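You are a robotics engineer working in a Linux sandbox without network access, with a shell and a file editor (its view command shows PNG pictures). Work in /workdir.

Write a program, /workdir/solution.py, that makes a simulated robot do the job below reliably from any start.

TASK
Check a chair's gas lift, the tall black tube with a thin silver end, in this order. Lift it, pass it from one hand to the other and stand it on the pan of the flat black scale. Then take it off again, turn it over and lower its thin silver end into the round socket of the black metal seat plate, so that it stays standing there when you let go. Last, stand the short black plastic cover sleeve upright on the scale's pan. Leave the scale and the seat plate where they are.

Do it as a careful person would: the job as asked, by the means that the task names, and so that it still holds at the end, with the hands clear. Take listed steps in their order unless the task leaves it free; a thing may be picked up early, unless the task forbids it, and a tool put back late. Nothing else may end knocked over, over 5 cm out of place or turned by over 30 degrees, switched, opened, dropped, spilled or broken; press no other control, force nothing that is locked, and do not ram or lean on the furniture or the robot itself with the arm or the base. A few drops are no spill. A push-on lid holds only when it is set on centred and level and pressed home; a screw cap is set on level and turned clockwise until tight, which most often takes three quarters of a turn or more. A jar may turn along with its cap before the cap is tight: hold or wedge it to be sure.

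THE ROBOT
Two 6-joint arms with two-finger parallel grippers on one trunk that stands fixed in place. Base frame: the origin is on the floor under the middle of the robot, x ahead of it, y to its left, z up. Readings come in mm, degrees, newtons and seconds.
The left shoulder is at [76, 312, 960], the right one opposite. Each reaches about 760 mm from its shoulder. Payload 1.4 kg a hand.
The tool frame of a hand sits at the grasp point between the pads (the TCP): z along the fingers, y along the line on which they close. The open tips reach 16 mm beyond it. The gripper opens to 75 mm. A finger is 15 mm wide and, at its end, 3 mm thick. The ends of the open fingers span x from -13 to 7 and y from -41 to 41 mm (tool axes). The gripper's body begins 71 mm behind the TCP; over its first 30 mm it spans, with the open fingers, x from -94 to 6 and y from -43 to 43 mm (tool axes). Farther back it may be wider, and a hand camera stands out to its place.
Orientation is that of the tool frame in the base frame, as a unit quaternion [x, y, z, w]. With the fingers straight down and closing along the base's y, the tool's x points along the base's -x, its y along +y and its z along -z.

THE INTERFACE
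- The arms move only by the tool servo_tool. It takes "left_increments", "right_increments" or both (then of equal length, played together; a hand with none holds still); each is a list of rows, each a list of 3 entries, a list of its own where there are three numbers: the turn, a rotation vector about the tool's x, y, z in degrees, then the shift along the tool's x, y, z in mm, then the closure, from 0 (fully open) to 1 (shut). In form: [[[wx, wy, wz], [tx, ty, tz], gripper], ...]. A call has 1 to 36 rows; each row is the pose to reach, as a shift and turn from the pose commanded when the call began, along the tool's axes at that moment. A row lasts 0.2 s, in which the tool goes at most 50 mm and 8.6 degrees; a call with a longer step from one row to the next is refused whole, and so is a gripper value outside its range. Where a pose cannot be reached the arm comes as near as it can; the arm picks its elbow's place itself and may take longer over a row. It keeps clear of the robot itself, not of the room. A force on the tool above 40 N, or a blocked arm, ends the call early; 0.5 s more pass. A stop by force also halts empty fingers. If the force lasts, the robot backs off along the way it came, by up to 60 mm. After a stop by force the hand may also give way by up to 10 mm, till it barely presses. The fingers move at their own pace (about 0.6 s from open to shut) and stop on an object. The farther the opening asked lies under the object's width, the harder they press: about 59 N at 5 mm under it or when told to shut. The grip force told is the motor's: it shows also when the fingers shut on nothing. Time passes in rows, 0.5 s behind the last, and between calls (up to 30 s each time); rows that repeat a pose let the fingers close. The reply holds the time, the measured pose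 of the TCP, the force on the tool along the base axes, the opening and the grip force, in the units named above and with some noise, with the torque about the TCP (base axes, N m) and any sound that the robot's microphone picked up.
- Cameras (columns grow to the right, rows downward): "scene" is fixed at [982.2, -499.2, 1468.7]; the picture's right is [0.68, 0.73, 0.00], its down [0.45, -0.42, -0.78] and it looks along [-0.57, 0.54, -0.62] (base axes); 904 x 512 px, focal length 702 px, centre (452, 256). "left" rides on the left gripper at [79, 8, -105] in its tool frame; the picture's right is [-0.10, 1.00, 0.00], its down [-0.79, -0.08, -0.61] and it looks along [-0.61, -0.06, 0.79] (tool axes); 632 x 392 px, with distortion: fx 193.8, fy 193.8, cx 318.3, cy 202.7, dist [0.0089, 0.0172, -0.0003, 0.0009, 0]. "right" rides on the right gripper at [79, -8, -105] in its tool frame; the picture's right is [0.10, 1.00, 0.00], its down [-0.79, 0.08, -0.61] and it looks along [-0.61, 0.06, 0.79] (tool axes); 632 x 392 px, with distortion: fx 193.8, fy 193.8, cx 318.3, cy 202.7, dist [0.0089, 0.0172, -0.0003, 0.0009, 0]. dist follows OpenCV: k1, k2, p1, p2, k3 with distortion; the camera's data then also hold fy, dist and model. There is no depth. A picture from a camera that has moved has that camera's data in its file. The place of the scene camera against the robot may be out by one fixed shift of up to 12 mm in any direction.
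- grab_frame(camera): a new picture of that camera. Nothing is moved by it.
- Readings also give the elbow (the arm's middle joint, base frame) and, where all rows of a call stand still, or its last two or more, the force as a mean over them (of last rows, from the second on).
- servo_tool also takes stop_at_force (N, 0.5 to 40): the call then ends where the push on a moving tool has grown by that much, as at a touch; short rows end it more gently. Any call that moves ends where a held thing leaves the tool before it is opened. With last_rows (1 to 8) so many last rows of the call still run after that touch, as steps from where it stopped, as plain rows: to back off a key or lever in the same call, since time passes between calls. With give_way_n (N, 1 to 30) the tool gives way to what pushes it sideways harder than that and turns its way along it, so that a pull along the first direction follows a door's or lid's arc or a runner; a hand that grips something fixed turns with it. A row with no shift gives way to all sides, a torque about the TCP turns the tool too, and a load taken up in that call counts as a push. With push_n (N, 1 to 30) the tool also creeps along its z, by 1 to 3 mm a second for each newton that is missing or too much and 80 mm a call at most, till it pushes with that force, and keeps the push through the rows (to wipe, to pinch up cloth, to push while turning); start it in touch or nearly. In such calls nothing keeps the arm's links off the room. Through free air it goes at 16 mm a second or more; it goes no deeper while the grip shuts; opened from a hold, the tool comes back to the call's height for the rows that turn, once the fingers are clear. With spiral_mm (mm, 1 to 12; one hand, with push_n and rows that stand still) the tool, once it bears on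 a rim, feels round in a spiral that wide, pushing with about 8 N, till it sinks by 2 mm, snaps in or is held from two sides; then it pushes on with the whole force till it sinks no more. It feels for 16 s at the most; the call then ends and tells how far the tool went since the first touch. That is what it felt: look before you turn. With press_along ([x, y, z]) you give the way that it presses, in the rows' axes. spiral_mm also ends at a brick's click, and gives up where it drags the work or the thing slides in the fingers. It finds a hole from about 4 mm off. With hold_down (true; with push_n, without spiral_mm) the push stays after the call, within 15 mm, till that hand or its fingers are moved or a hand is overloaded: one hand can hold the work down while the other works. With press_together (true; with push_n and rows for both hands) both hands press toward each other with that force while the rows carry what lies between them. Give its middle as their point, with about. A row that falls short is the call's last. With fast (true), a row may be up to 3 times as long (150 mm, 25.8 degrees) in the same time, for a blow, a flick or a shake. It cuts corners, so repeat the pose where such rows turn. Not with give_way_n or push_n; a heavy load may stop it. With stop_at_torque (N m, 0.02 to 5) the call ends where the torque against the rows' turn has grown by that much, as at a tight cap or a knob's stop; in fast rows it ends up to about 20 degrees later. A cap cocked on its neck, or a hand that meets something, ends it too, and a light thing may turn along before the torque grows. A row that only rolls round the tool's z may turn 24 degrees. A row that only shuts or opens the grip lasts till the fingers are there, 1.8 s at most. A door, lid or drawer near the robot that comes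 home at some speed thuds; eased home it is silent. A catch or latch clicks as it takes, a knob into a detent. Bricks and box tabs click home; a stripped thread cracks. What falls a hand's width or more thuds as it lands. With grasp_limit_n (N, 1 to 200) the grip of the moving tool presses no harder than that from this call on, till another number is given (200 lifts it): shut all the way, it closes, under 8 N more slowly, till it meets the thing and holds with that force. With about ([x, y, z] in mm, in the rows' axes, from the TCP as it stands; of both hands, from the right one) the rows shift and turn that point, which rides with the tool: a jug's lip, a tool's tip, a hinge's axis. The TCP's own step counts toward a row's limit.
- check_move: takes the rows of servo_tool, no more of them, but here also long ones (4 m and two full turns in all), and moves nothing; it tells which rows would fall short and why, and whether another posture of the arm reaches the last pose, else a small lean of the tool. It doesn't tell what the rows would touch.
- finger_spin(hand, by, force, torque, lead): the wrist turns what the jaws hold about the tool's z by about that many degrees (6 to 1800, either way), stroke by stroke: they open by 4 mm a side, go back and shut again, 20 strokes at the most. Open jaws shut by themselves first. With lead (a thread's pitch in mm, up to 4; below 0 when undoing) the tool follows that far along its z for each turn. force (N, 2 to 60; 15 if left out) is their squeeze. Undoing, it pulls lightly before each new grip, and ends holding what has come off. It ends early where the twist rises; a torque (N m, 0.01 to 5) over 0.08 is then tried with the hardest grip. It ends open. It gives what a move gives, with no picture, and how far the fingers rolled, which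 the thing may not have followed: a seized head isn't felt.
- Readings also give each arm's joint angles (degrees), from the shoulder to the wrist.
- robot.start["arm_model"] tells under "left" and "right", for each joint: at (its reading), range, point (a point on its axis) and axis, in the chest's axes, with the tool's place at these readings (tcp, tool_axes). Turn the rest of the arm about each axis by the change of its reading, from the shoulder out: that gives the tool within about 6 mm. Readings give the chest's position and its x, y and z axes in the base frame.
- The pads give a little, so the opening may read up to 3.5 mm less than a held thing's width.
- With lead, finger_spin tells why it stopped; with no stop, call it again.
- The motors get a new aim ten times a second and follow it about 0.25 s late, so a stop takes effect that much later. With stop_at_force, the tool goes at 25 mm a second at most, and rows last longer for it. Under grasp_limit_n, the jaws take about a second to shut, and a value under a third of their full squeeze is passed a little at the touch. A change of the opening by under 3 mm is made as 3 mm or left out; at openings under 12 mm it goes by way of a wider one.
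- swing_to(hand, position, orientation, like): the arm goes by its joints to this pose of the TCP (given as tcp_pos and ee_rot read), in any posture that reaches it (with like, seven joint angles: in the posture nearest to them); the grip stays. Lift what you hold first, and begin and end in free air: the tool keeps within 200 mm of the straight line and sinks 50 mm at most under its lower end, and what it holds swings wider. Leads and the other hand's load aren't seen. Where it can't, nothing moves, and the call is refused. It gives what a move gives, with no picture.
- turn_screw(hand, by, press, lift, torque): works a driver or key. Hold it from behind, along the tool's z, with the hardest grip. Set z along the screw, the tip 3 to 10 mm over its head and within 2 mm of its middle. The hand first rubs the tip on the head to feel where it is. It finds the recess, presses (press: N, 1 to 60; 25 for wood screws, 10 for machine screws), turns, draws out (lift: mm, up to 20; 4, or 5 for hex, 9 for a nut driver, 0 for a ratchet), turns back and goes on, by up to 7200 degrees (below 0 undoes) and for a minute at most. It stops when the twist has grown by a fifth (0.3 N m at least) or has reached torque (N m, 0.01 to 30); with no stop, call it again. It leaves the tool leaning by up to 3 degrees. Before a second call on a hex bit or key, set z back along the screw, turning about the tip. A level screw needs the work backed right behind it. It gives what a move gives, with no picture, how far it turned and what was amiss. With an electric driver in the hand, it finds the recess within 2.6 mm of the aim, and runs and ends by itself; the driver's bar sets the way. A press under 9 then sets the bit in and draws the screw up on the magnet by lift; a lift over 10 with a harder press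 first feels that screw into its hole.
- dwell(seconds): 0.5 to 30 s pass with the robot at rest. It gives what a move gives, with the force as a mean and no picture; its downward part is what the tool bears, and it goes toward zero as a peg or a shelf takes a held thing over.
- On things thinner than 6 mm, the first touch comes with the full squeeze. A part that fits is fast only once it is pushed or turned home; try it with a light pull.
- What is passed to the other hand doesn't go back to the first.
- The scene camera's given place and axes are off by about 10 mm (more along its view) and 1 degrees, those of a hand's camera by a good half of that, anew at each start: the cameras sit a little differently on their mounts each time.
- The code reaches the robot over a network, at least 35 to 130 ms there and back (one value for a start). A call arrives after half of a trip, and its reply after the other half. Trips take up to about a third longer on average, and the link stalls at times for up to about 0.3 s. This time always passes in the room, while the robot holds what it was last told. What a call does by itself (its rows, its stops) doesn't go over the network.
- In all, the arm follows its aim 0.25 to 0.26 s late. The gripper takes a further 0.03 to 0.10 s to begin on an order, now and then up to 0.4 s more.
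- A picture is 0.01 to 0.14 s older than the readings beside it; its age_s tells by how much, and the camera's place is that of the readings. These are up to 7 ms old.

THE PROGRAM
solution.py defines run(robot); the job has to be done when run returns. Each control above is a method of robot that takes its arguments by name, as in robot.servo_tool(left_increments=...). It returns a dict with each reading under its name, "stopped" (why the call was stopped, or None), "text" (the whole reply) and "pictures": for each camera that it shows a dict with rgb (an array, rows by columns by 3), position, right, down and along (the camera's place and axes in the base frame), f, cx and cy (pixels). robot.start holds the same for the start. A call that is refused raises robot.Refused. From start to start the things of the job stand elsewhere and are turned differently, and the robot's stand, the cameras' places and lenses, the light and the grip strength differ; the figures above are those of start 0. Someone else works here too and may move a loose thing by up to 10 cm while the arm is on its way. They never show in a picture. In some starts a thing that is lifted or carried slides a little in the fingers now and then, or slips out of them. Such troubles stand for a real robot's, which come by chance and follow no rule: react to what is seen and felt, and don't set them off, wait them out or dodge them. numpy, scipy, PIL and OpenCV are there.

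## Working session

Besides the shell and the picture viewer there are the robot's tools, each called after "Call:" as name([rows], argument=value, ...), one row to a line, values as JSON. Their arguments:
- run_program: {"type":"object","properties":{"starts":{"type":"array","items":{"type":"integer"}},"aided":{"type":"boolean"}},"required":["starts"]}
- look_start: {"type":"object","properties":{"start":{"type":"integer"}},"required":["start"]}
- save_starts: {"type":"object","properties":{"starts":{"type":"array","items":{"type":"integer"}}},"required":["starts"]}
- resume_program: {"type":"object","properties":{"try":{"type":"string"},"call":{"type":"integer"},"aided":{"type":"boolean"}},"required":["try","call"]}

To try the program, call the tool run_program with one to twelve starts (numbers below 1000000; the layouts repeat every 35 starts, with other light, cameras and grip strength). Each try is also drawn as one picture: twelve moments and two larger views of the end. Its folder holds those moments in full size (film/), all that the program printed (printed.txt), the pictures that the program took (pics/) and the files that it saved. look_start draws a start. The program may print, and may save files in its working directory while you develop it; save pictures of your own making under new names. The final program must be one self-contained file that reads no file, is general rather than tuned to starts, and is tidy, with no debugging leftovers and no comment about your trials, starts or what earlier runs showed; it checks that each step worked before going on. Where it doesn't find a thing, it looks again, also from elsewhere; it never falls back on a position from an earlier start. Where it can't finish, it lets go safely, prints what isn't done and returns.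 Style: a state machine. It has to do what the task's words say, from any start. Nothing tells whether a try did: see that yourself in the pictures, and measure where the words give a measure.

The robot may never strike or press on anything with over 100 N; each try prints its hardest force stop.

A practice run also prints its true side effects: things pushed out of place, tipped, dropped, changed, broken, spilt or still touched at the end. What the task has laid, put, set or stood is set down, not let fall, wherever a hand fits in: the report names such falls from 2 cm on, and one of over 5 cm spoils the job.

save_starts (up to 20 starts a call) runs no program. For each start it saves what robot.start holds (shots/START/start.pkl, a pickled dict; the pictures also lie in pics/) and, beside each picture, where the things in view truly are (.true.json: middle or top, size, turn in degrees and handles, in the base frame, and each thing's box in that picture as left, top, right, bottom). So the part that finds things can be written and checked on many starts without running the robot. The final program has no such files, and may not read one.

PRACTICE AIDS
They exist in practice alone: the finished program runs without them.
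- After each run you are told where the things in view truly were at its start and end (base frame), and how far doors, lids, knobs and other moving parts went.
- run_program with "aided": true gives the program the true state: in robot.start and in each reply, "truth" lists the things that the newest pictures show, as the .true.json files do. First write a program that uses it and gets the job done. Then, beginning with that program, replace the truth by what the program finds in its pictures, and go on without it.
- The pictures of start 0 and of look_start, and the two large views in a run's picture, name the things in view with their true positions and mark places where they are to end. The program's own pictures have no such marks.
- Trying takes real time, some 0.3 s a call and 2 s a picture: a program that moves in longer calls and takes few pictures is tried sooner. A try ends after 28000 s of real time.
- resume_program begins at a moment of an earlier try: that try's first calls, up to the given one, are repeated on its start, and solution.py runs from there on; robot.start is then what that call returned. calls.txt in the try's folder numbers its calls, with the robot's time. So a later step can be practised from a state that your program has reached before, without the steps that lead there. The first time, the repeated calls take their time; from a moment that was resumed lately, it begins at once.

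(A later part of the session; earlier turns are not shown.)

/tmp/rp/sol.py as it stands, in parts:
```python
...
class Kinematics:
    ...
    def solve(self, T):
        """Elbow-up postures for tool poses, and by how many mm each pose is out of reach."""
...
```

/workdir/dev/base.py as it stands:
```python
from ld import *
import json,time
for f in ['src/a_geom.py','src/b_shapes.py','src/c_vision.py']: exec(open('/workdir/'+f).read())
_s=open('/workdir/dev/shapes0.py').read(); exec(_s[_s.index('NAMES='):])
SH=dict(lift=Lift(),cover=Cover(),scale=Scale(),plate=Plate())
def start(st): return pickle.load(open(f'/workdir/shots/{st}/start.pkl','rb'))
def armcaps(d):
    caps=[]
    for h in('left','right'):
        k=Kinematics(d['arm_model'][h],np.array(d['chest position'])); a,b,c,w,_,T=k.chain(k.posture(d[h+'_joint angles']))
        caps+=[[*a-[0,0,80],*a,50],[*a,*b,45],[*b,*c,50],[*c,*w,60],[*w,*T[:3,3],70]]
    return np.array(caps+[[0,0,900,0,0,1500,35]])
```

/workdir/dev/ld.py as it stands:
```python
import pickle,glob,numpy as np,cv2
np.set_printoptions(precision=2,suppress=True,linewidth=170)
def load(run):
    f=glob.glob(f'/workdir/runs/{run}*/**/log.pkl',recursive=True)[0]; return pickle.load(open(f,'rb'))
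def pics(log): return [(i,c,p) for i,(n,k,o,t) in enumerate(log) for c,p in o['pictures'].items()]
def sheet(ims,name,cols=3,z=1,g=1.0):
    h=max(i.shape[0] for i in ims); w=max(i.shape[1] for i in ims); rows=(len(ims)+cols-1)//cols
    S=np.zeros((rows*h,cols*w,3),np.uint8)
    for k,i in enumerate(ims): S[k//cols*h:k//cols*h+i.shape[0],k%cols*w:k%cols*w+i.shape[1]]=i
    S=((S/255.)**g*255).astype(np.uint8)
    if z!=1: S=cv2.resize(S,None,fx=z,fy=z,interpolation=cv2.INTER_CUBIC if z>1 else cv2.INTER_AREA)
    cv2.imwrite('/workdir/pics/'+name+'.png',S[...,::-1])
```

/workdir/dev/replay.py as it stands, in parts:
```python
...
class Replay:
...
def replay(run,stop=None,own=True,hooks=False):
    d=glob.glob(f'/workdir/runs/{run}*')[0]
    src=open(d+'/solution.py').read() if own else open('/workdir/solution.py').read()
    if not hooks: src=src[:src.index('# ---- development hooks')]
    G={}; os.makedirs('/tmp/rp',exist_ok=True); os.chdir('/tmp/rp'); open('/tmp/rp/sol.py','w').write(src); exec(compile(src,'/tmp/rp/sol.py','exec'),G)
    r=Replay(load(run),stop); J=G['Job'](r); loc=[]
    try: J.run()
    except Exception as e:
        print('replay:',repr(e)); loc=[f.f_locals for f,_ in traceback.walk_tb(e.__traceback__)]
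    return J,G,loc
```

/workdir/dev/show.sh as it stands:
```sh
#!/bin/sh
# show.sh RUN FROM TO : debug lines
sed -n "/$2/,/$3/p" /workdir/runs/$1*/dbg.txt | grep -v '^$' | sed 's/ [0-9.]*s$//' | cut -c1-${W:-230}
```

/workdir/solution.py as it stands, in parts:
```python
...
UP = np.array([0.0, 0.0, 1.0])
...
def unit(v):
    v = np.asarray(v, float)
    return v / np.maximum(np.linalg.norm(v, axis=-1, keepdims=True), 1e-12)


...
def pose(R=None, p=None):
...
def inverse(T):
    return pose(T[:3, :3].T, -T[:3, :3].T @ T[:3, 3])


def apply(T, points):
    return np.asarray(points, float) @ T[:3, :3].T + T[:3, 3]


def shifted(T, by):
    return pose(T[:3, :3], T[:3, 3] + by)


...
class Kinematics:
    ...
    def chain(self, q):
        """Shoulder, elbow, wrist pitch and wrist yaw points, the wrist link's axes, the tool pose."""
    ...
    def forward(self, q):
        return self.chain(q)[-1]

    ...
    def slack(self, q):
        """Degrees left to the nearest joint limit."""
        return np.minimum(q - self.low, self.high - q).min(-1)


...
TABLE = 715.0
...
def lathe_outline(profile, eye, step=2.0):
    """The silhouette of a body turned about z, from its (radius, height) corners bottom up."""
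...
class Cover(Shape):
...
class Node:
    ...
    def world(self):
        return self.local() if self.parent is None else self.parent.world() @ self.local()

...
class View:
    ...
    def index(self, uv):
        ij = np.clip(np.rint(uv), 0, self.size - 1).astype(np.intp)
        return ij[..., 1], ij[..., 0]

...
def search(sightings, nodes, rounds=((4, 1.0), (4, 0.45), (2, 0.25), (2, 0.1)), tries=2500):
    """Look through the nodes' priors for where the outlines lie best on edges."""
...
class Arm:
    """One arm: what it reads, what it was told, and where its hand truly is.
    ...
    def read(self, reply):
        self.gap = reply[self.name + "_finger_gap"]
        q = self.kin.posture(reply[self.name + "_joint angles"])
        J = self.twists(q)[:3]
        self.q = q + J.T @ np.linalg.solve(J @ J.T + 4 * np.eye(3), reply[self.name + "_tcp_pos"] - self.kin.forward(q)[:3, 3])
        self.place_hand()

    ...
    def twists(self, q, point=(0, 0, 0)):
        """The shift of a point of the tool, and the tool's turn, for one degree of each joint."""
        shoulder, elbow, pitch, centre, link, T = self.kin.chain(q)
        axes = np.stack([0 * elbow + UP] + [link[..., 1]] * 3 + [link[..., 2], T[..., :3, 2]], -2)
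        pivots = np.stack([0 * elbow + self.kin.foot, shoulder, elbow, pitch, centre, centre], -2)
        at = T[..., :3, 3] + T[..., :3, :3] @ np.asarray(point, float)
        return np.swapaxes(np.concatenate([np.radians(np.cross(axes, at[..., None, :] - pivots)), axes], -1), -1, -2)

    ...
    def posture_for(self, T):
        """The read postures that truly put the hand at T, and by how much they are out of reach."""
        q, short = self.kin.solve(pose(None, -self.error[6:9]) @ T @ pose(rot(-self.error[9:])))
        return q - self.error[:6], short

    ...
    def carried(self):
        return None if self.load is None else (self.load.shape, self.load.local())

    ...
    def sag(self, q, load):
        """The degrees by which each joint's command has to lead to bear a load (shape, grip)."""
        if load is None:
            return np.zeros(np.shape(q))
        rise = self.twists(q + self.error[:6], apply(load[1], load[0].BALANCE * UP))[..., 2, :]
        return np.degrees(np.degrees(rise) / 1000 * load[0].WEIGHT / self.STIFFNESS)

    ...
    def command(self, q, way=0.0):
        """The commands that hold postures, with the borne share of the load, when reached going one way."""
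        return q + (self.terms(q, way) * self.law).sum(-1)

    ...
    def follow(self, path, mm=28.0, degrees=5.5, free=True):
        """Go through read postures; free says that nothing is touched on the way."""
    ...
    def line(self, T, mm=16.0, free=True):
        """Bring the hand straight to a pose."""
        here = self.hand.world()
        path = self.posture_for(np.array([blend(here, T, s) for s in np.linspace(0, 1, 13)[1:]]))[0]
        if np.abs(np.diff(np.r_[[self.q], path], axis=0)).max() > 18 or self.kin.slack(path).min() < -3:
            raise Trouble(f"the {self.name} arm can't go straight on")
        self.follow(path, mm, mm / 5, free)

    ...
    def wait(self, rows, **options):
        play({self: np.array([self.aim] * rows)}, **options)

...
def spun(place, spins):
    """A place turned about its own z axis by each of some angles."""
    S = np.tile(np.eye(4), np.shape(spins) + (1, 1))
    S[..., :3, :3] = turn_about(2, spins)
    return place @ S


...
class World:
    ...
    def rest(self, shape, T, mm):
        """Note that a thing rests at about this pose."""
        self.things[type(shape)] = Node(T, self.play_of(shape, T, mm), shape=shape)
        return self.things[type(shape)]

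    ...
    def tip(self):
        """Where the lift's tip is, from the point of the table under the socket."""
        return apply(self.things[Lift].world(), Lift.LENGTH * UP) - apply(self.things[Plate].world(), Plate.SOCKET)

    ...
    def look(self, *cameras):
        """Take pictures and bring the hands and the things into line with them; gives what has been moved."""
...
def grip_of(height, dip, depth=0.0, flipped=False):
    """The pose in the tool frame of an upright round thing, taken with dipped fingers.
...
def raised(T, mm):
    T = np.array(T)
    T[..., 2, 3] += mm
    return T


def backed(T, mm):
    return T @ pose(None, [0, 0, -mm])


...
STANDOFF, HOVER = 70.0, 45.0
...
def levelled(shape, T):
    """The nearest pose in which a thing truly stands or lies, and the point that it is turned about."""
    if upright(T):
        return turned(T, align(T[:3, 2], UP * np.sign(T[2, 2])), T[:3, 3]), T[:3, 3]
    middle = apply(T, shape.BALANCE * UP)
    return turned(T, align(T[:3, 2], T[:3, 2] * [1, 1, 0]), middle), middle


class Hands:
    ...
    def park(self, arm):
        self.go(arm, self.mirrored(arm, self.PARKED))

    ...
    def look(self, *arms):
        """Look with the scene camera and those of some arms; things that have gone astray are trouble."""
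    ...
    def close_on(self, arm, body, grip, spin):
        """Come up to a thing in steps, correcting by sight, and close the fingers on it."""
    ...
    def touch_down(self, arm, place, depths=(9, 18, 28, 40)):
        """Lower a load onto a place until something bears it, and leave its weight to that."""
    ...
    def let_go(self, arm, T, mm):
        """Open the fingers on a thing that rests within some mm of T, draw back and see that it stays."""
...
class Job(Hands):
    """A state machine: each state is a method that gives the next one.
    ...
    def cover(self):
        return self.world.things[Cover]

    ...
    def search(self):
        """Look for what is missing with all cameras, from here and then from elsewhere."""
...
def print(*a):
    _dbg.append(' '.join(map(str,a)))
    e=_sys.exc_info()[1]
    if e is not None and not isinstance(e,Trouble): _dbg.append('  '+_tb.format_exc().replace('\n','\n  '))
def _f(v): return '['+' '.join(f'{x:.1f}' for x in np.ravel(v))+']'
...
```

```bash
cd /workdir/dev && mkdir -p lead && cat > lead0.py <<'EOF'
from replay import *
run=sys.argv[1]
d=glob.glob(f'/workdir/runs/{run}*')[0]; src=open(d+'/solution.py').read(); src=src[:src.index('# ---- development hooks')]
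G={}; exec(src,G); r=Replay(load(run)); out=[]
f=G['Arm'].learn
def g(s,way,noise,moved):
    sh,el,pi,ce,link,T=s.kin.chain(s.q)
    out.append(dict(arm=s.name,i=len(r.log)-1,q=s.q.copy(),aim=s.aim.copy(),way=way.copy(),noise=noise.copy(),sag=s.sag(s.q,s.carried())*s.bearing,pred=s.command(s.q,way),tw=s.twists(s.q,(-44,0,-110))[2],
      r=[np.linalg.norm((p-s.kin.foot)[:2])*np.sign((p-s.kin.foot)[:2]@link[:2,0]*0+(p-s.kin.foot)[:2]@[np.cos(np.radians(s.q[0])),np.sin(np.radians(s.q[0]))]) for p in (sh,el,pi,ce)]))
    f(s,way,noise,moved)
G['Arm'].learn=g
G['print']=lambda *a:None
try: G['Job'](r).run()
except Exception as e: print(run,repr(e))
pickle.dump(out,open(f'/workdir/dev/lead/{run}.pk','wb')); print(run,len(out))
EOF
time (printf "%s\n" 010_start3 010_start13 010_start15 012_start11 012_start15 012_start27 012_start0 | xargs -P2 -n1 python3 lead0.py)
```

```text
010_start3 45
010_start13 63
010_start15 90
012_start11 60
012_start15 43
012_start27 44
012_start0 39
real	4m2.167s
user	7m5.529s
sys	0m4.418s
```

```bash
cd /workdir/dev && cat > lead1.py <<'EOF'
from ld import *
R=[]
for f in sorted(glob.glob('lead/*.pk')):
    for r in pickle.load(open(f,'rb')): r['key']=f+r['arm']; R.append(r)
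keys=sorted({r['key'] for r in R})
q=np.array([r['q'] for r in R]); lead=np.array([r['aim']-r['q'] for r in R]); way=np.array([r['way'] for r in R]); sag=np.array([r['sag'] for r in R]); noise=np.array([r['noise'] for r in R]); tw=np.array([r['tw'] for r in R]); rr=np.array([r['r'] for r in R]); pred=np.array([r['aim']-r['pred'] for r in R])
K=np.array([[r['key']==k for k in keys] for r in R],float)
bend=q[:,2]+90-13.75
for j in range(6):
    ok=(noise[:,j]<.19)&(bend>35)&(np.abs(pred).max(1)<2)&(np.abs(way[:,j])==1)
    own=np.degrees(tw[:,j])/1000   # lever arm (m) of the hand's weight
    if j==1: own=(own*1.0+ (rr[:,1]-rr[:,0])/1000*.6)
    def fit(name,cols,per=True):
        A=np.column_stack(cols+([K,K*way[:,j:j+1]] if per else []))[ok]; y=lead[ok,j]
        reg=np.r_[np.zeros(len(cols)),np.ones(A.shape[1]-len(cols))*.5]
        w=np.ones(len(y))
        for _ in range(8):
            x=np.linalg.solve((A.T*w)@A+np.diag(reg+1e-6),(A.T*w)@y); e=y-A@x; w=1/(1+(e/.4)**2)
        print(j,name,x[:len(cols)],'rms',round(e.std(),3),'mad',round(1.48*np.median(np.abs(e)),3),'offs sd',x[len(cols):len(cols)+len(keys)].std().round(2),'fr sd',x[len(cols)+len(keys):].std().round(2),ok.sum())
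    w_=way[:,j]; s=sag[:,j]
    print(j,'online mad',round(1.48*np.median(np.abs(pred[ok,j])),3),'own range',own.min().round(2),own.max().round(2))
    fit('now ',[s,w_,np.abs(s)*w_])
    fit('own ',[s,w_,np.abs(s)*w_,own,np.abs(own)*w_])
    fit('own+q',[s,w_,np.abs(s)*w_,own,np.abs(own)*w_,np.sin(np.radians(q[:,j])),np.cos(np.radians(q[:,j]))])
EOF
python3 lead1.py
```

```text
0 online mad 0.162 own range -0.0 -0.0
0 now  [0.   0.17 0.  ] rms 0.137 mad 0.125 offs sd 0.06 fr sd 0.04 298
0 own  [0.   0.17 0.   0.   0.  ] rms 0.137 mad 0.125 offs sd 0.06 fr sd 0.04 298
0 own+q [0.   0.16 0.   0.   0.   0.06 0.01] rms 0.135 mad 0.134 offs sd 0.05 fr sd 0.04 298
1 online mad 0.315 own range -0.48 -0.24
1 now  [1.01 0.54 0.12] rms 0.274 mad 0.268 offs sd 0.11 fr sd 0.09 369
1 own  [ 0.99 -0.59  0.05  0.24  3.59] rms 0.222 mad 0.211 offs sd 0.09 fr sd 0.06 369
1 own+q [ 0.99 -0.59  0.06  0.23  3.58  0.   -0.02] rms 0.222 mad 0.211 offs sd 0.09 fr sd 0.06 369
2 online mad 0.307 own range -0.38 -0.19
2 now  [1.04 0.37 0.08] rms 0.322 mad 0.238 offs sd 0.1 fr sd 0.06 370
2 own  [1.02 0.19 0.07 0.47 0.62] rms 0.318 mad 0.249 offs sd 0.1 fr sd 0.06 370
2 own+q [1.02 0.17 0.07 0.69 0.68 0.04 0.1 ] rms 0.317 mad 0.242 offs sd 0.1 fr sd 0.07 370
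3 online mad 0.44 own range -0.13 0.02
3 now  [0.99 0.36 0.04] rms 0.338 mad 0.316 offs sd 0.09 fr sd 0.07 373
3 own  [ 1.    0.18  0.03 -0.78  2.54] rms 0.327 mad 0.287 offs sd 0.09 fr sd 0.07 373
3 own+q [ 1.    0.15  0.03 -1.79  2.78  0.03 -0.16] rms 0.325 mad 0.288 offs sd 0.09 fr sd 0.06 373
4 online mad 0.294 own range -0.04 0.03
4 now  [1.05 0.18 0.05] rms 0.21 mad 0.192 offs sd 0.07 fr sd 0.06 295
4 own  [ 1.05  0.15  0.02  0.18 11.01] rms 0.199 mad 0.178 offs sd 0.06 fr sd 0.05 295
4 own+q [ 1.05  0.14  0.02 -3.85 11.33  0.15  0.03] rms 0.198 mad 0.172 offs sd 0.06 fr sd 0.05 295
5 online mad 0.226 own range -0.0 0.0
5 now  [0.23 0.2  0.47] rms 0.169 mad 0.165 offs sd 0.06 fr sd 0.05 284
5 own  [0.23 0.2  0.47 2.51 1.21] rms 0.169 mad 0.165 offs sd 0.06 fr sd 0.05 284
5 own+q [ 0.21  0.19  0.47  0.7  -0.3   0.05  0.09] rms 0.167 mad 0.163 offs sd 0.06 fr sd 0.04 284
```

```bash
cd /workdir/dev && python3 - <<'EOF'
s=open('lead1.py').read()
s=s.replace("    if j==1: own=(own*1.0+ (rr[:,1]-rr[:,0])/1000*.6)\n","")
s=s[:s.index("    fit('now '")]+'''    if j in (0,5): continue
    fit('lever',[s,w_,np.abs(s)*w_,np.abs(own)*w_])
    fit('lever+own',[s,w_,np.abs(s)*w_,np.abs(own)*w_,own])
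    fit('lever+elb',[s,w_,np.abs(s)*w_,np.abs(own)*w_,w_*rr[:,1]/1000])
    fit('lever+sq',[s,w_,np.abs(s)*w_,np.abs(own)*w_,w_*own**2])
    fit('lever+noise',[s,w_,np.abs(s)*w_,np.abs(own)*w_,w_*(noise[:,j]>.11)])
'''
exec(s)
EOF
```

```text
0 online mad 0.162 own range -0.0 -0.0
1 online mad 0.315 own range -0.63 -0.12
1 lever [ 1.   -0.18  0.07  2.07] rms 0.188 mad 0.169 offs sd 0.08 fr sd 0.05 369
1 lever+own [ 0.99 -0.18  0.07  2.1   0.21] rms 0.187 mad 0.17 offs sd 0.08 fr sd 0.05 369
1 lever+elb [ 1.   -0.03  0.08  1.53  0.56] rms 0.187 mad 0.168 offs sd 0.08 fr sd 0.05 369
1 lever+sq [ 0.99 -0.32  0.07  2.86 -1.03] rms 0.187 mad 0.167 offs sd 0.08 fr sd 0.05 369
1 lever+noise [ 1.   -0.18  0.07  2.07 -0.  ] rms 0.188 mad 0.169 offs sd 0.08 fr sd 0.05 369
2 online mad 0.307 own range -0.38 -0.19
2 lever [1.03 0.22 0.07 0.52] rms 0.321 mad 0.249 offs sd 0.1 fr sd 0.06 370
2 lever+own [1.02 0.19 0.07 0.62 0.47] rms 0.318 mad 0.249 offs sd 0.1 fr sd 0.06 370
2 lever+elb [ 1.04  0.3   0.07  0.34 -0.4 ] rms 0.318 mad 0.23 offs sd 0.1 fr sd 0.07 370
2 lever+sq [  1.04  -1.66   0.08  13.53 -22.11] rms 0.318 mad 0.25 offs sd 0.1 fr sd 0.06 370
2 lever+noise [ 1.03  0.3   0.06  0.41 -0.1 ] rms 0.316 mad 0.24 offs sd 0.1 fr sd 0.06 370
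3 online mad 0.44 own range -0.13 0.02
3 lever [0.99 0.17 0.03 2.51] rms 0.33 mad 0.294 offs sd 0.09 fr sd 0.07 373
3 lever+own [ 1.    0.18  0.03  2.54 -0.78] rms 0.327 mad 0.287 offs sd 0.09 fr sd 0.07 373
3 lever+elb [ 0.99  0.19  0.03  2.44 -0.19] rms 0.328 mad 0.292 offs sd 0.09 fr sd 0.06 373
3 lever+sq [  0.99   0.13   0.03   4.97 -18.55] rms 0.329 mad 0.291 offs sd 0.09 fr sd 0.06 373
3 lever+noise [ 1.    0.28  0.03  2.05 -0.13] rms 0.327 mad 0.278 offs sd 0.08 fr sd 0.07 373
4 online mad 0.294 own range -0.04 0.03
4 lever [ 1.05  0.15  0.02 11.08] rms 0.199 mad 0.177 offs sd 0.06 fr sd 0.05 295
4 lever+own [ 1.05  0.15  0.02 11.01  0.18] rms 0.199 mad 0.178 offs sd 0.06 fr sd 0.05 295
4 lever+elb [ 1.05  0.13  0.02 10.36  0.25] rms 0.197 mad 0.186 offs sd 0.06 fr sd 0.05 295
4 lever+sq [   1.05    0.14    0.02   13.63 -100.06] rms 0.198 mad 0.174 offs sd 0.06 fr sd 0.06 295
4 lever+noise [ 1.06  0.19  0.02 10.37 -0.08] rms 0.195 mad 0.187 offs sd 0.06 fr sd 0.06 295
5 online mad 0.226 own range -0.0 0.0
```

```bash
cd /workdir && cat > dev/pre.py <<'EOF'

# ---- resume helper: answers the first _N calls from a log
class _Pre:
    def __init__(s,robot): s._r=robot; s.start=_log[0][2]; s.Refused=robot.Refused; s.i=0
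    def __getattr__(s,name):
        def g(**k):
            s.i+=1
            if s.i<=_N: assert _log[s.i][0]==name; return _log[s.i][2]
            return getattr(s._r,name)(**k)
        return g
class _Done(BaseException): pass
_run=run
def run(robot):
    try: _run(_Pre(robot))
    except _Done: pass
EOF
cat > dev/exp2.py <<'EOF'
_log=_pk.load(open('/workdir/runs/012_start0/log.pkl','rb')); _N=150
OWN=np.array([0,33,15,8,8,0.])
def _terms(self,q,way):
    sag=self.sag(q,self.carried())*self.bearing
    own=np.degrees(np.degrees(self.twists(q,(-44,0,-110))[...,2,:])/1000*OWN/self.STIFFNESS)
    return np.stack([sag,0*sag+way,np.abs(sag+own)*way,0*sag+1],-1)
def _exp(J):
    a=J.left; W=J.world; F=lambda v:' '.join(f'{x:5.2f}' for x in v)
    Arm.terms=_terms
    for b in J.arms: b.law[:,1]=[.17,.02,.18,.2,.17,.2]; b.law[:,2]=[.06,.068,.065,.035,.035,.05]
    learn=Arm.learn
    def ln(s,way,noise,moved):
        print('    q',F(s.q),'miss',F(s.aim-s.command(s.q,way)))
        if s.q[2]+76>35: learn(s,way,noise,moved)
    Arm.learn=ln
    J.park(J.right)
    def rel():
        G=inverse(J.cover.world())@a.hand.world(); tip=apply(G,[0,0,15]); return f'tip beyond axis {tip[:2]@unit(G[:2,2]):.1f} height {tip[2]:.1f} tcp {G[2,3]:.1f} dip {-np.degrees(np.arcsin(G[2,2])):.1f}'
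    for k,(h,d,dep) in enumerate(((64,17,None),(56,21,-28),(56,21,-32),(56,21,-36),(56,21,-39))):
        body=J.cover; spins=np.arange(-180,180,1.)
        if dep is None:
            for dep in np.arange(0,-45,-1.):
                q,short=a.posture_for(spun(body.world(),spins)@inverse(grip_of(h,d,dep)))
                if short.min()<1e-3: break
        grip=grip_of(h,d,dep); q,short=a.posture_for(spun(body.world(),spins)@inverse(grip))
        spin=spins[(np.abs(q[:,4])+100*short+np.abs(q[:,0]-q[short.argmin(),0])+1000*(np.abs(q[:,3])>80)).argmin()]
        print('TRIAL',h,d,dep,short.min())
        g=a.grip
        def grip_(c,**o):
            if c: print('  closing',rel())
            g(c,**o)
        a.grip=grip_
        try:
            J.close_on(a,body,grip,spin)
            a.wait(8); print('  gap',a.gap); J.look(a); print('  ',rel())
            if k==0:
                H=a.hand.world(); a.line(shifted(H,70*unit(-H[:3,2]*[1,1,0])),8.,free=False); print('  gap',a.gap); J.look(a); print('  ',rel())
            else:
                a.line(raised(a.hand.world(),12),8.); a.wait(20); print('  gap',a.gap); J.look(a); print('  ',rel())
                J.touch_down(a,pose(None,[*body.world()[:2,3],TABLE])@pose(levelled(body.shape,body.world())[0][:3,:3]))
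            J.let_go(a,pose(None,[*body.world()[:2,3],TABLE]),6)
        except Trouble as e:
            print('  trouble',e)
            if a.load is not None: W.rest(body.shape,pose(None,[*body.world()[:2,3],TABLE]),10); a.load=None
            a.grip(0.); a.line(backed(a.hand.world(),STANDOFF))
            for _ in range(2):
                try: J.look(a)
                except Trouble as e: print('  ',e)
        a.grip=g
    raise _Done()
Job.take_cover=_exp
EOF
cat runs/012_start0/solution.py dev/pre.py dev/exp2.py > solution.py; python3 -m py_compile solution.py; sed -n 150,152p runs/012_start0/calls.txt
```

```text
150 287.8 s grab_frame
151 292.0 s servo_tool
152 292.1 s grab_frame
```

Call:
resume_program(try="012_start0", call=150, aided=true)

```text
start 0: the program ran to its end; ended at 507 s after 99 calls; force stops 0; side effects: none; picture: runs/013_start0/film.png
truly, at the start (base frame, mm): gas lift middle [431.0, 230.0, 860.0], turned -27.0 degrees; parts scale pan top [472.0, 40.0, 733.0], turned -90.0 degrees; gas lift socket top [401.0, -255.0, 746.0], turned -82.0 degrees; gas lift cover middle [800.0, 103.0, 746.0], turned 116.0 degrees; parts scale tare button middle [368.0, -15.0, 734.0], slid to -0.0 (shut 0.0, open 2.0); parts scale middle [454.0, 40.0, 724.0], turned -90.0 degrees; seat plate middle [446.0, -248.0, 746.0], turned -82.0 degrees; tilt tension knob middle [497.0, -241.0, 764.0], turned to 0.0 degrees (shut 0.0, open 720.0)
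truly, at the end (base frame, mm): gas lift middle [401.0, -255.0, 892.0], turned 128.0 degrees; parts scale pan top [472.0, 40.0, 733.0], turned -90.0 degrees; gas lift socket top [401.0, -255.0, 746.0], turned -82.0 degrees; gas lift cover middle [810.0, 98.0, 746.0], turned 114.0 degrees; inner sleeve of the cover middle [810.0, 98.0, 762.0], slid to -0.0 (shut 0.0, open 46.0); middle sleeve of the cover middle [810.0, 98.0, 754.0], slid to -0.0 (shut 0.0, open 46.0); short screw middle [801.0, 324.0, 790.0], turned -105.0 degrees; parts scale middle [454.0, 40.0, 724.0], turned -90.0 degrees; short screw middle [754.0, 434.0, 790.0], turned -105.0 degrees; parts scale tare button middle [368.0, -15.0, 734.0], slid to -0.0 (shut 0.0, open 2.0); chair seat middle [902.0, 465.0, 763.0], turned -105.0 degrees; height lever middle [426.0, -434.0, 746.0], turned to -0.0 degrees (shut 0.0, open 6.0); tilt tension knob middle [497.0, -241.0, 764.0], turned to 0.0 degrees (shut 0.0, open 720.0)
truly, parts that move: parts scale tare button slides from 0 (shut) to 2 (open) mm: -0 at the start, -0 to -0 on the way, -0 at the end; tilt tension knob turns from 0 (shut) to 720 (open) degrees: 0 at the start, 0 to 0 on the way, 0 at the end; height lever turns from 0 (shut) to 6 (open) degrees: -0 at the start, -0 to -0 on the way, -0 at the end; inner sleeve of the cover slides from 0 (shut) to 46 (open) mm: -0 at the start, -0 to -0 on the way, -0 at the end; middle sleeve of the cover slides from 0 (shut) to 46 (open) mm: -0 at the start, -0 to -0 on the way, -0 at the end; driver bit turns from 0 (shut) to 360 (open) degrees: -0 at the start, -0 to -0 on the way, -0 at the end; direction slide slides from 0 (shut) to 12 (open) mm: 0 at the start, 0 to 0 on the way, 0 at the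 end; pack release turns from 0 (shut) to 12 (open) degrees: -0 at the start, -0 to -0 on the way, -0 at the end
TRIAL 64 17 -33.0 0.0
TRIAL 56 21 -28 23.03839430464211
TRIAL 56 21 -32 20.427056870924957
TRIAL 56 21 -36 17.082912656651843
TRIAL 56 21 -39 14.822724727840523
```

```bash
cd /workdir && W=150 sh dev/show.sh 013_start0 'STATE take_cover' 'xxx' | head -5;  W=150 sh dev/show.sh 013_start0 'TRIAL 64' 'TRIAL 56 21 -32' 
```

```text
TRIAL 64 17 -33.0 0.0
    q -15.49 60.00 -14.03 -26.21  0.80  3.10 miss  0.09 -0.28 -0.08 -0.75  0.15 -0.28
  152 go l 1 [-15, 60, -14, -27, 1, 3] [-2.7 -0.6 -6.7][0.5 1.0 -0.3]
  L154 sl se:89/- sc:85/- ga:39/- co:95/85 | [402.2 -255.2 891.0] t180.0 err [1.2 -0.2 -1.0] 180 tip [-0.3 -0.2 31.0]
    q -15.01 65.61 -13.43 -33.41  1.20  2.60 miss -0.12 -0.05  0.02  0.08 -0.00  0.18
  155 go l 1 [-15, 66, -13, -33, 1, 3] [0.4 1.2 -0.1][-0.2 0.0 0.2]
  L157 sl se:89/- sc:85/- ga:39/- co:94/82 | [402.2 -255.2 891.0] t180.0 err [1.2 -0.2 -1.0] 180 tip [-0.3 -0.2 31.0]
    q -15.24 65.85 -13.20 -33.50  0.89  3.00 miss  0.08 -0.22 -0.25  0.21  0.24 -0.22
  158 line l [-1.7 -1.1 -3.5][0.2 0.2 -0.4]
    q -15.03 65.72 -13.72 -32.91  1.19  2.90 miss -0.13 -0.09  0.27 -0.38 -0.06 -0.12
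  159 line l [0.7 1.7 -0.5][0.2 0.2 0.2]
    q -15.25 65.61 -13.56 -33.72  1.29  2.70 miss  0.09  0.02  0.11  0.43 -0.16  0.08
  160 line l [1.2 -1.0 2.6][-0.2 -0.5 0.1]
    q -15.24 75.54 -31.84 -25.22  1.19  2.60 miss -0.09  0.02 -0.29  0.68  0.11  0.13
  161 line l [0.3 0.6 0.6][-0.3 -0.3 0.0]
  L163 sl se:89/- sc:85/- ga:40/- co:95/76 | [402.1 -255.1 891.0] t180.0 err [1.1 -0.1 -1.0] 180 tip [-0.4 -0.1 31.0]
    q -15.36 75.87 -32.91 -23.91  1.09  2.90 miss -0.24 -0.14  0.38 -0.52  0.14 -0.02
  164 line l [0.8 2.5 -0.7][0.0 0.3 0.1]
    q -15.67 75.62 -32.69 -24.09  1.51  2.90 miss  0.06  0.11  0.16 -0.33 -0.28 -0.02
  165 line l [0.3 -0.0 1.2][0.1 0.0 0.2]
  166 line l [-0.3 -0.7 0.0][0.2 0.2 0.0]
  L168 sl se:89/- sc:85/- ga:41/- co:98/63 | [402.1 -255.1 891.0] t180.0 err [1.1 -0.1 -1.0] 180 tip [-0.5 -0.1 31.0]
  closing tip beyond axis -21.6 height 59.1 tcp 63.7 dip 17.6
  169 grip l 1.0 0.7
  trouble the left fingers didn't close on the cover sleeve
  170 grip l 0.0 74.8
    q -15.71 65.78 -12.64 -33.62  1.40  3.00 miss  0.10 -0.24 -0.48  0.13 -0.16 -0.11
  171 line l [-2.7 0.1 -5.6][0.3 0.5 0.0]
  find cover sleeve 0.77 [811.9 97.8 715.0][0.0 0.0 1.0]
  L173 sl se:89/- sc:85/- ga:40/- co:95/86 | [402.0 -255.1 891.0] t180.0 err [1.0 -0.1 -1.0] 180 tip [-0.5 -0.1 31.0]
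   the cover sleeve has been moved
  L175 sl se:89/- sc:85/- ga:40/- co:95/86 | [402.0 -255.1 891.0] t180.0 err [1.0 -0.1 -1.0] 180 tip [-0.5 -0.1 31.0]
TRIAL 56 21 -28 23.03839430464211
    q -16.52 69.52 -25.71 -21.51  4.59  2.10 miss  0.02  0.26  0.13  0.06  0.12 -0.19
  176 go l 1 [-16, 70, -26, -21, 5, 2] [1.2 -0.8 4.2][0.0 -0.5 -0.2]
  L178 sl se:89/- sc:85/- ga:41/- co:95/87 | [402.0 -255.0 891.0] t180.0 err [1.0 -0.0 -1.0] 180 tip [-0.5 -0.1 31.0]
    q -16.64 69.52 -25.02 -21.01  4.59  1.70 miss -0.08  0.02 -0.35 -0.23 -0.01 -0.00
  179 line l [-1.7 1.5 -3.3][0.2 0.5 0.1]
    q -16.81 83.24 -51.44 -9.32  4.70  1.50 miss  0.11  0.34 -0.22  0.32 -0.14  0.20
  180 line l [0.6 -1.4 3.7][-0.3 -0.4 0.1]
  L182 sl se:89/- sc:85/- ga:41/- co:97/87 | [402.0 -255.0 891.0] t180.0 err [1.0 -0.0 -1.0] 180 tip [-0.6 -0.0 31.0]
  183 line l [1.9 -1.0 6.6][-0.4 -0.5 0.1]
  L185 sl se:89/- sc:85/- ga:41/- co:97/70 | [402.0 -255.0 891.0] t180.0 err [1.0 -0.0 -1.0] 180 tip [-0.6 -0.0 31.0]
  186 line l [1.5 -0.7 -0.2][-0.3 -0.5 0.0]
  closing tip beyond axis -36.9 height 53.3 tcp 58.5 dip 20.5
  187 grip l 1.0 0.0
  trouble the left fingers didn't close on the cover sleeve
  188 grip l 0.0 75.0
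    q -16.67 64.49 -13.41 -28.31  4.48  1.80 miss  0.06  0.13 -0.53  0.07 -0.07 -0.10
  189 line l [-2.1 0.2 -2.1][0.2 0.3 -0.0]
  L191 sl se:89/- sc:85/- ga:40/- co:95/85 | [401.9 -255.0 891.0] t180.0 err [0.9 0.0 -1.0] 180 tip [-0.6 -0.0 31.0]
  L193 sl se:89/- sc:85/- ga:41/- co:95/84 | [401.9 -255.0 891.0] t180.0 err [0.9 0.0 -1.0] 180 tip [-0.7 -0.0 31.0]
TRIAL 56 21 -32 20.427056870924957
```

```bash
cd /workdir && tail -3 runs/013_start0/dbg.txt | head -2; for r in runs/01[02]*; do tail -2 $r/dbg.txt | sed 's/law.*err/err/'; done; python3 - <<'EOF'
s=open('/workdir/dev/exp2.py').read()
s=s.replace("((64,17,None),(56,21,-28),(56,21,-32),(56,21,-36),(56,21,-39))","((77,11,None),(77,11,-30),(77,11,-33),(56,21,-28),(56,21,-31),(56,21,-34))")
s=s.replace("if k==0:","if h>70:").replace("70*unit(-H[:3,2]*[1,1,0])","(50 if k==0 else 15)*unit(-H[:3,2]*[1,1,0])+(2 if k<2 else 14)*UP")
s=s.replace("    def rel():","    Cover.RADIUS=30.\n    Cover.outline=lambda s,eye:lathe_outline([(33.3,0),(33.3,62),(27.8,77)],eye)\n    def rel():")
s=s.replace("        print('TRIAL'","        Cover.RADIUS=30. if h>70 else 33.3\n        print('TRIAL'")
s=s.replace("print('    q'","0 and print('    q'")
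open('/workdir/dev/exp2.py','w').write(s)
EOF
cat runs/012_start0/solution.py dev/pre.py dev/exp2.py > solution.py; python3 -m py_compile solution.py
```

```text
      raise _Done()
  <run_path>._Done
  left err [0.1 -0.5 0.0 -2.3 -1.2 -3.1 -8.5 4.2 -2.9 0.5 1.1 -0.4]
  right err [0.4 0.1 0.6 -0.5 0.4 -3.0 -0.8 0.6 -1.3 -0.6 0.4 3.5]
  left err [0.2 -0.2 -0.3 3.4 -1.1 -0.5 10.4 0.7 -7.8 0.2 0.5 -0.1]
  right err [-0.5 0.5 0.3 -1.3 0.9 -2.1 -5.0 3.6 2.3 -0.8 0.2 0.2]
  left err [-0.1 -0.0 -0.3 2.6 0.2 -0.0 9.6 2.5 -2.8 0.1 -0.2 -0.0]
  right err [-0.3 0.1 -0.7 -1.6 0.4 0.5 -6.3 2.2 -1.7 -1.0 0.6 -0.1]
  left err [-0.5 -0.2 0.1 -1.3 1.4 -2.4 -4.4 -1.1 -1.7 0.1 0.1 -0.0]
  right err [-1.2 -0.2 -0.9 1.6 3.8 -3.0 3.7 -0.7 -1.6 0.3 -0.4 -0.3]
  left err [1.1 0.6 -0.2 -1.9 -3.8 -1.9 -10.2 5.6 1.0 -0.1 -0.1 -0.2]
  right err [0.1 0.2 0.5 -1.3 0.1 -2.3 1.7 2.4 2.0 -0.2 -0.3 0.2]
  left err [0.2 -0.1 0.4 -2.3 -1.5 -3.4 -7.3 2.2 -0.4 0.1 0.4 -0.1]
  right err [0.4 0.2 -0.9 0.9 0.0 0.8 0.6 -0.7 -0.5 -0.4 0.2 0.2]
  left err [-0.1 -0.1 -0.2 2.7 -0.0 -0.3 8.9 0.9 -2.9 -0.1 -0.3 0.0]
  right err [-0.2 -0.5 -0.8 -0.9 0.8 0.6 -5.1 -1.5 -1.6 -0.4 0.6 0.0]
  left err [0.6 0.3 0.5 -1.1 -1.5 0.4 -3.2 0.2 1.4 -0.1 -0.2 0.0]
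  right err [-0.6 0.1 0.2 6.1 -0.1 -2.9 24.1 4.0 -3.5 -0.5 -0.0 0.0]
```

Call:
resume_program(try="012_start0", call=150, aided=true)

```text
start 0: the program ran to its end; ended at 520 s after 114 calls; force stops 0; side effects: none; picture: runs/014_start0/film.png
truly, at the start (base frame, mm): gas lift middle [431.0, 230.0, 860.0], turned -27.0 degrees; parts scale pan top [472.0, 40.0, 733.0], turned -90.0 degrees; gas lift socket top [401.0, -255.0, 746.0], turned -82.0 degrees; gas lift cover middle [800.0, 103.0, 746.0], turned 116.0 degrees; parts scale tare button middle [368.0, -15.0, 734.0], slid to -0.0 (shut 0.0, open 2.0); parts scale middle [454.0, 40.0, 724.0], turned -90.0 degrees; seat plate middle [446.0, -248.0, 746.0], turned -82.0 degrees; tilt tension knob middle [497.0, -241.0, 764.0], turned to 0.0 degrees (shut 0.0, open 720.0)
truly, at the end (base frame, mm): gas lift middle [401.0, -255.0, 892.0], turned 128.0 degrees; parts scale pan top [472.0, 40.0, 733.0], turned -90.0 degrees; gas lift socket top [401.0, -255.0, 746.0], turned -82.0 degrees; gas lift cover middle [815.0, 98.0, 746.0], turned 117.0 degrees; inner sleeve of the cover middle [815.0, 98.0, 762.0], slid to -0.0 (shut 0.0, open 46.0); middle sleeve of the cover middle [815.0, 98.0, 754.0], slid to -0.0 (shut 0.0, open 46.0); short screw middle [801.0, 324.0, 790.0], turned -105.0 degrees; parts scale middle [454.0, 40.0, 724.0], turned -90.0 degrees; short screw middle [754.0, 434.0, 790.0], turned -105.0 degrees; parts scale tare button middle [368.0, -15.0, 734.0], slid to -0.0 (shut 0.0, open 2.0); chair seat middle [902.0, 465.0, 763.0], turned -105.0 degrees; height lever middle [426.0, -434.0, 746.0], turned to -0.0 degrees (shut 0.0, open 6.0); tilt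 tension knob middle [497.0, -241.0, 764.0], turned to 0.0 degrees (shut 0.0, open 720.0)
truly, parts that move: parts scale tare button slides from 0 (shut) to 2 (open) mm: -0 at the start, -0 to -0 on the way, -0 at the end; tilt tension knob turns from 0 (shut) to 720 (open) degrees: 0 at the start, 0 to 0 on the way, 0 at the end; height lever turns from 0 (shut) to 6 (open) degrees: -0 at the start, -0 to -0 on the way, -0 at the end; inner sleeve of the cover slides from 0 (shut) to 46 (open) mm: -0 at the start, -0 to -0 on the way, -0 at the end; middle sleeve of the cover slides from 0 (shut) to 46 (open) mm: -0 at the start, -0 to -0 on the way, -0 at the end
TRIAL 77 11 -24.0 0.0
TRIAL 77 11 -30 9.269655332933326
TRIAL 77 11 -33 8.677117612572715
TRIAL 56 21 -28 30.548383152995598
TRIAL 56 21 -31 27.374387849349887
TRIAL 56 21 -34 25.06087661136894
```

```bash
cd /workdir && W=150 sh dev/show.sh 014_start0 'TRIAL 77 11 -24' 'TRIAL 77 11 -33' | sed 's/ | .*//' ; grep 'law' runs/014_start0/dbg.txt | sed 's/law.*err/err/'; ls runs/014_start0 | head -30
```

```text
TRIAL 77 11 -24.0 0.0
  152 go l 2 [-15, 61, -13, -36, 1, 3] [-2.5 0.1 -7.8][0.3 1.2 -0.1]
  L154 sl se:89/- sc:85/- ga:40/- co:95/86
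  155 go l 1 [-15, 68, -14, -41, 1, 2] [0.5 -0.0 1.2][0.0 -0.4 -0.3]
  L157 sl se:89/- sc:85/- ga:40/- co:94/87
  158 line l [-0.6 -0.1 -1.0][0.0 0.0 -0.1]
  L160 sl se:89/- sc:85/- ga:40/- co:96/72
  161 line l [0.3 1.3 -0.1][-0.1 -0.2 0.1]
  162 line l [0.9 -0.4 0.3][-0.1 0.0 0.0]
  L164 sl se:89/- sc:85/- ga:41/- co:98/61
  closing tip beyond axis -11.6 height 74.2 tcp 77.1 dip 11.2
  165 grip l 1.0 0.7
  trouble the left fingers didn't close on the cover sleeve
  166 grip l 0.0 74.8
  167 line l [-1.3 0.5 -3.0][0.2 0.6 0.1]
  find cover sleeve 0.77 [816.9 97.6 715.0][0.0 0.0 1.0]
  L169 sl se:89/- sc:86/- ga:40/- co:95/85
   the cover sleeve has been moved
  L171 sl se:89/- sc:86/- ga:41/- co:95/81
TRIAL 77 11 -30 9.269655332933326
  172 go l 1 [-16, 70, -17, -40, 5, 2] [0.0 0.6 1.2][-0.1 -0.2 -0.2]
  L174 sl se:89/- sc:85/- ga:40/- co:95/82
  175 line l [1.4 0.3 2.0][-0.1 -0.5 0.1]
  176 line l [-0.5 -2.6 -0.7][-0.0 -0.1 -0.3]
  L178 sl se:89/- sc:85/- ga:40/- co:96/67
  179 line l [0.9 2.5 -1.1][0.1 0.2 0.4]
  L181 sl se:89/- sc:85/- ga:41/- co:98/58
  L183 sl se:89/- sc:85/- ga:41/- co:98/82
  closing tip beyond axis -26.7 height 73.8 tcp 76.8 dip 11.4
  184 grip l 1.0 0.0
  trouble the left fingers didn't close on the cover sleeve
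  185 grip l 0.0 75.0
  186 line l [-3.3 -0.1 -1.5][-0.1 -0.3 0.3]
  L188 sl se:89/- sc:85/- ga:40/- co:95/84
  L190 sl se:89/- sc:85/- ga:40/- co:95/84
TRIAL 77 11 -33 8.677117612572715
  left err [1.6 1.7 -3.3 -0.5 -5.1 -1.4 -14.3 7.1 -1.2 -0.1 0.3 -0.1]
  right err [0.1 0.2 0.5 -1.2 0.1 -2.3 1.4 2.3 2.1 -0.2 -0.3 0.2]
bare.png
calls.txt
dbg.txt
film
film.png
log.pkl
pics
printed.txt
solution.py
v002.jpg
v005.jpg
v008.jpg
v011.jpg
v015.jpg
v018.jpg
v021.jpg
v025.jpg
v030.jpg
v033.jpg
v037.jpg
v042.jpg
v046.jpg
v053.jpg
v057.jpg
v060.jpg
v064.jpg
v068.jpg
v072.jpg
v075.jpg
v078.jpg
```

```bash
cd /workdir/dev && python3 - <<'EOF'
from ld import *
L=load('014_start0'); P=[(i,c,p) for i,c,p in pics(L) if i in (163,164)]
a=P[0][2]['rgb'][230:430,540:856]; b=P[1][2]['rgb'][:,:]
import cv2
sheet([cv2.resize(a,None,fx=3,fy=3,interpolation=cv2.INTER_CUBIC),cv2.resize(b[60:360,160:480],None,fx=3,fy=3,interpolation=cv2.INTER_CUBIC)],'pinch',cols=2,g=.55)
for i in (162,165,166): print(i,L[i][2]['left_joint angles'],L[i][2]['left_tcp_pos'],L[i][2]['left_ft_force'],L[i][2]['left_finger_gap'])
EOF
```

```text
162 [15.7, 91.7, 0.0, 28.2, -17.2, 91.2, -2.4] [784.2, 101.6, 785.7] [1.0, 1.2, 0.5] 75.0
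165 [15.7, 91.5, 0.0, 28.7, -17.2, 91.2, -2.3] [783.5, 101.7, 785.1] [-1.2, 0.3, 1.2] 0.7
166 [15.8, 91.5, 0.0, 28.8, -17.3, 91.4, -2.4] [783.5, 101.4, 785.3] [-0.7, 1.1, 2.1] 74.8
```

View /workdir/pics/pinch.png

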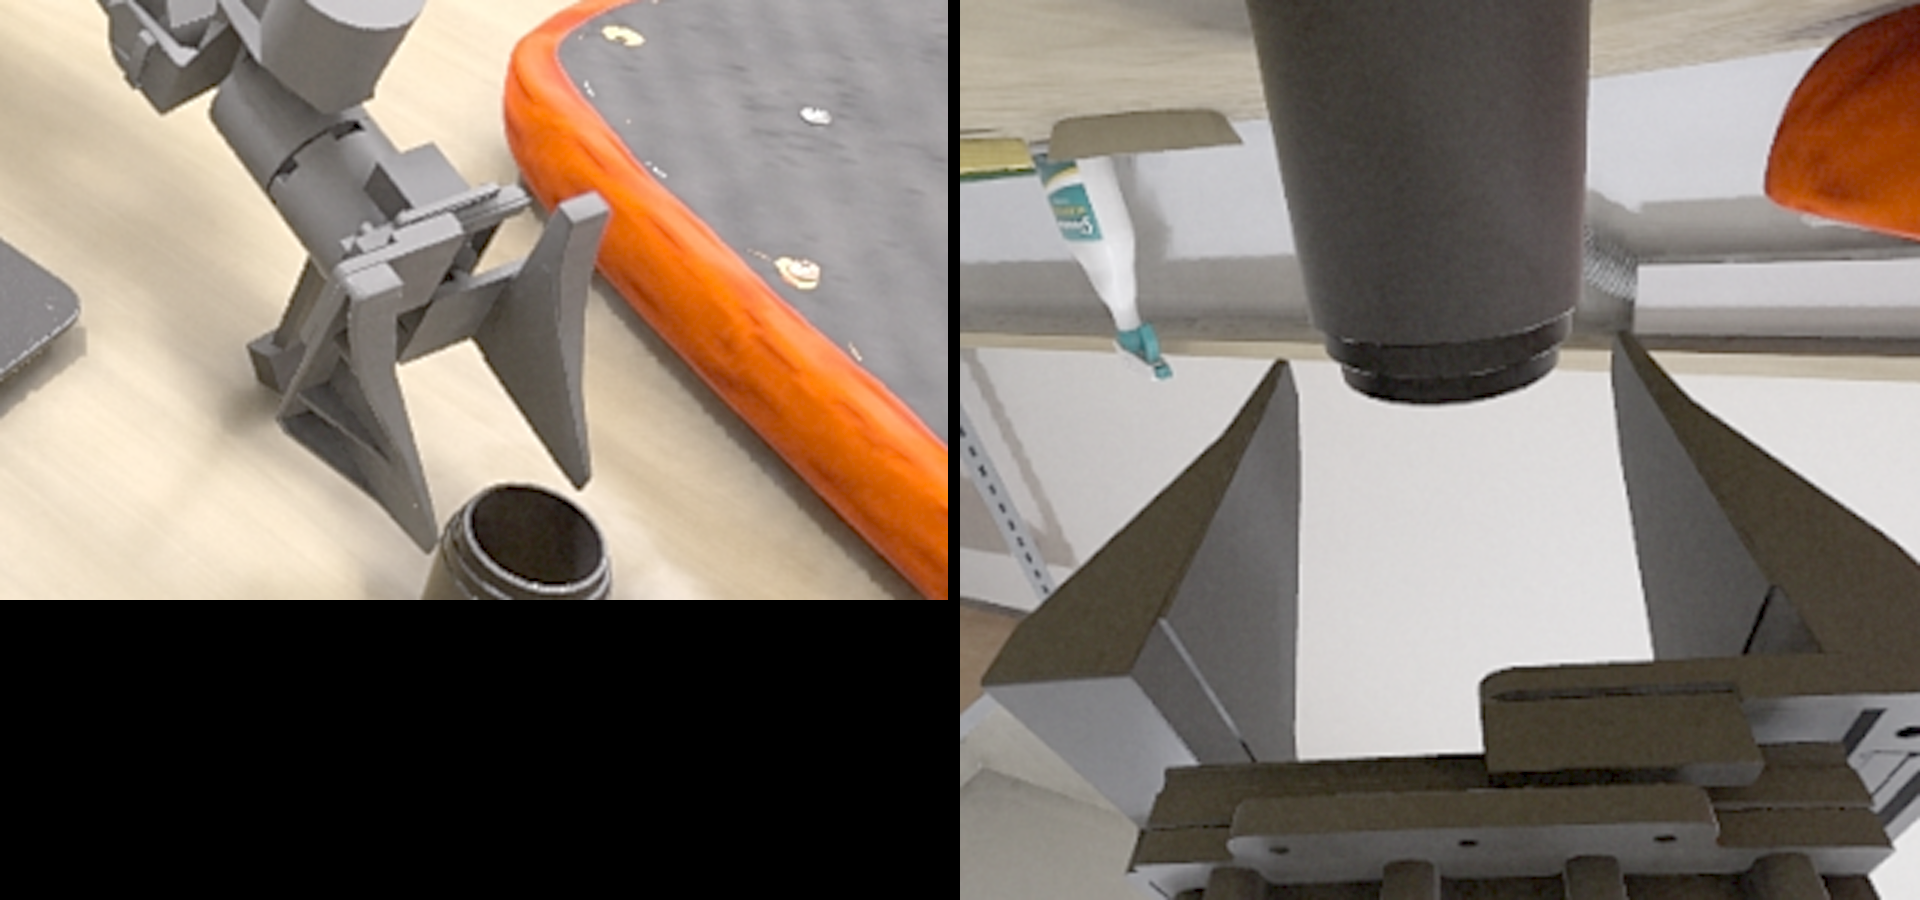

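```bash
cd /workdir && grep -n 'STATE take_cover' runs/012_start27/dbg.txt && python3 - <<'EOF'
import re
s=open('/workdir/dev/exp2.py').read()
n=int(re.search(r'STATE take_cover (\d+)',open('/workdir/runs/012_start27/dbg.txt').read()).group(1))
s=s.replace("012_start0","012_start27").replace("_N=150",f"_N={n}")
s=s.replace("((77,11,None),(77,11,-30),(77,11,-33),(56,21,-28),(56,21,-31),(56,21,-34))","((77,11,-17),(77,11,-20),(77,11,-23),(77,11,-26),(56,21,-19),(56,21,-22),(56,21,-25),(56,21,-28))")
s=s.replace("(50 if k==0 else 15)*","12*")
s=s.replace("    def rel():","""    a.follow([[5,60,-36,-15,0,0]])
    for bend in (30,22,16,12,8,4,0):
        qq=np.array([5,60+(40-bend)*.488,bend-76.25,-15+(40-bend)*.512,0,0]); a.follow([qq],8.,1.6,False); T=a.kin.forward(qq)
        print('bend',bend,'got',F(a.q-qq),_f(T[:3,:3].T@(a.kin.forward(a.q)[:3,3]-T[:3,3])))
    tot=0
    for b in (3,3,4,10,-20):
        tot+=b; o=a.robot.servo_tool(left_increments=[[[0,0,0],[0,0,b*min(i/4,1)],0] for i in range(1,9)]); a.read(o)
        print('beyond',tot,F(a.q-qq),_f(T[:3,:3].T@(a.kin.forward(a.q)[:3,3]-T[:3,3])),o['stopped'],o['text'][:0])
    a.follow([[5,60,-36,-15,0,0]],8.,1.6,False); print(F(a.q))
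    def rel():""")
s=s.replace("100*short+np.abs(q[:,0]-q[short.argmin(),0])+1000*(np.abs(q[:,3])>80)","100*short+1000*(a.kin.slack(q)<3)+1000*(np.abs(q[:,5])>20)")
open('/workdir/dev/exp3.py','w').write(s)
EOF
cat runs/012_start27/solution.py dev/pre.py dev/exp3.py > solution.py; python3 -m py_compile solution.py
```

```text
103:STATE take_cover 156 t 298.9
```

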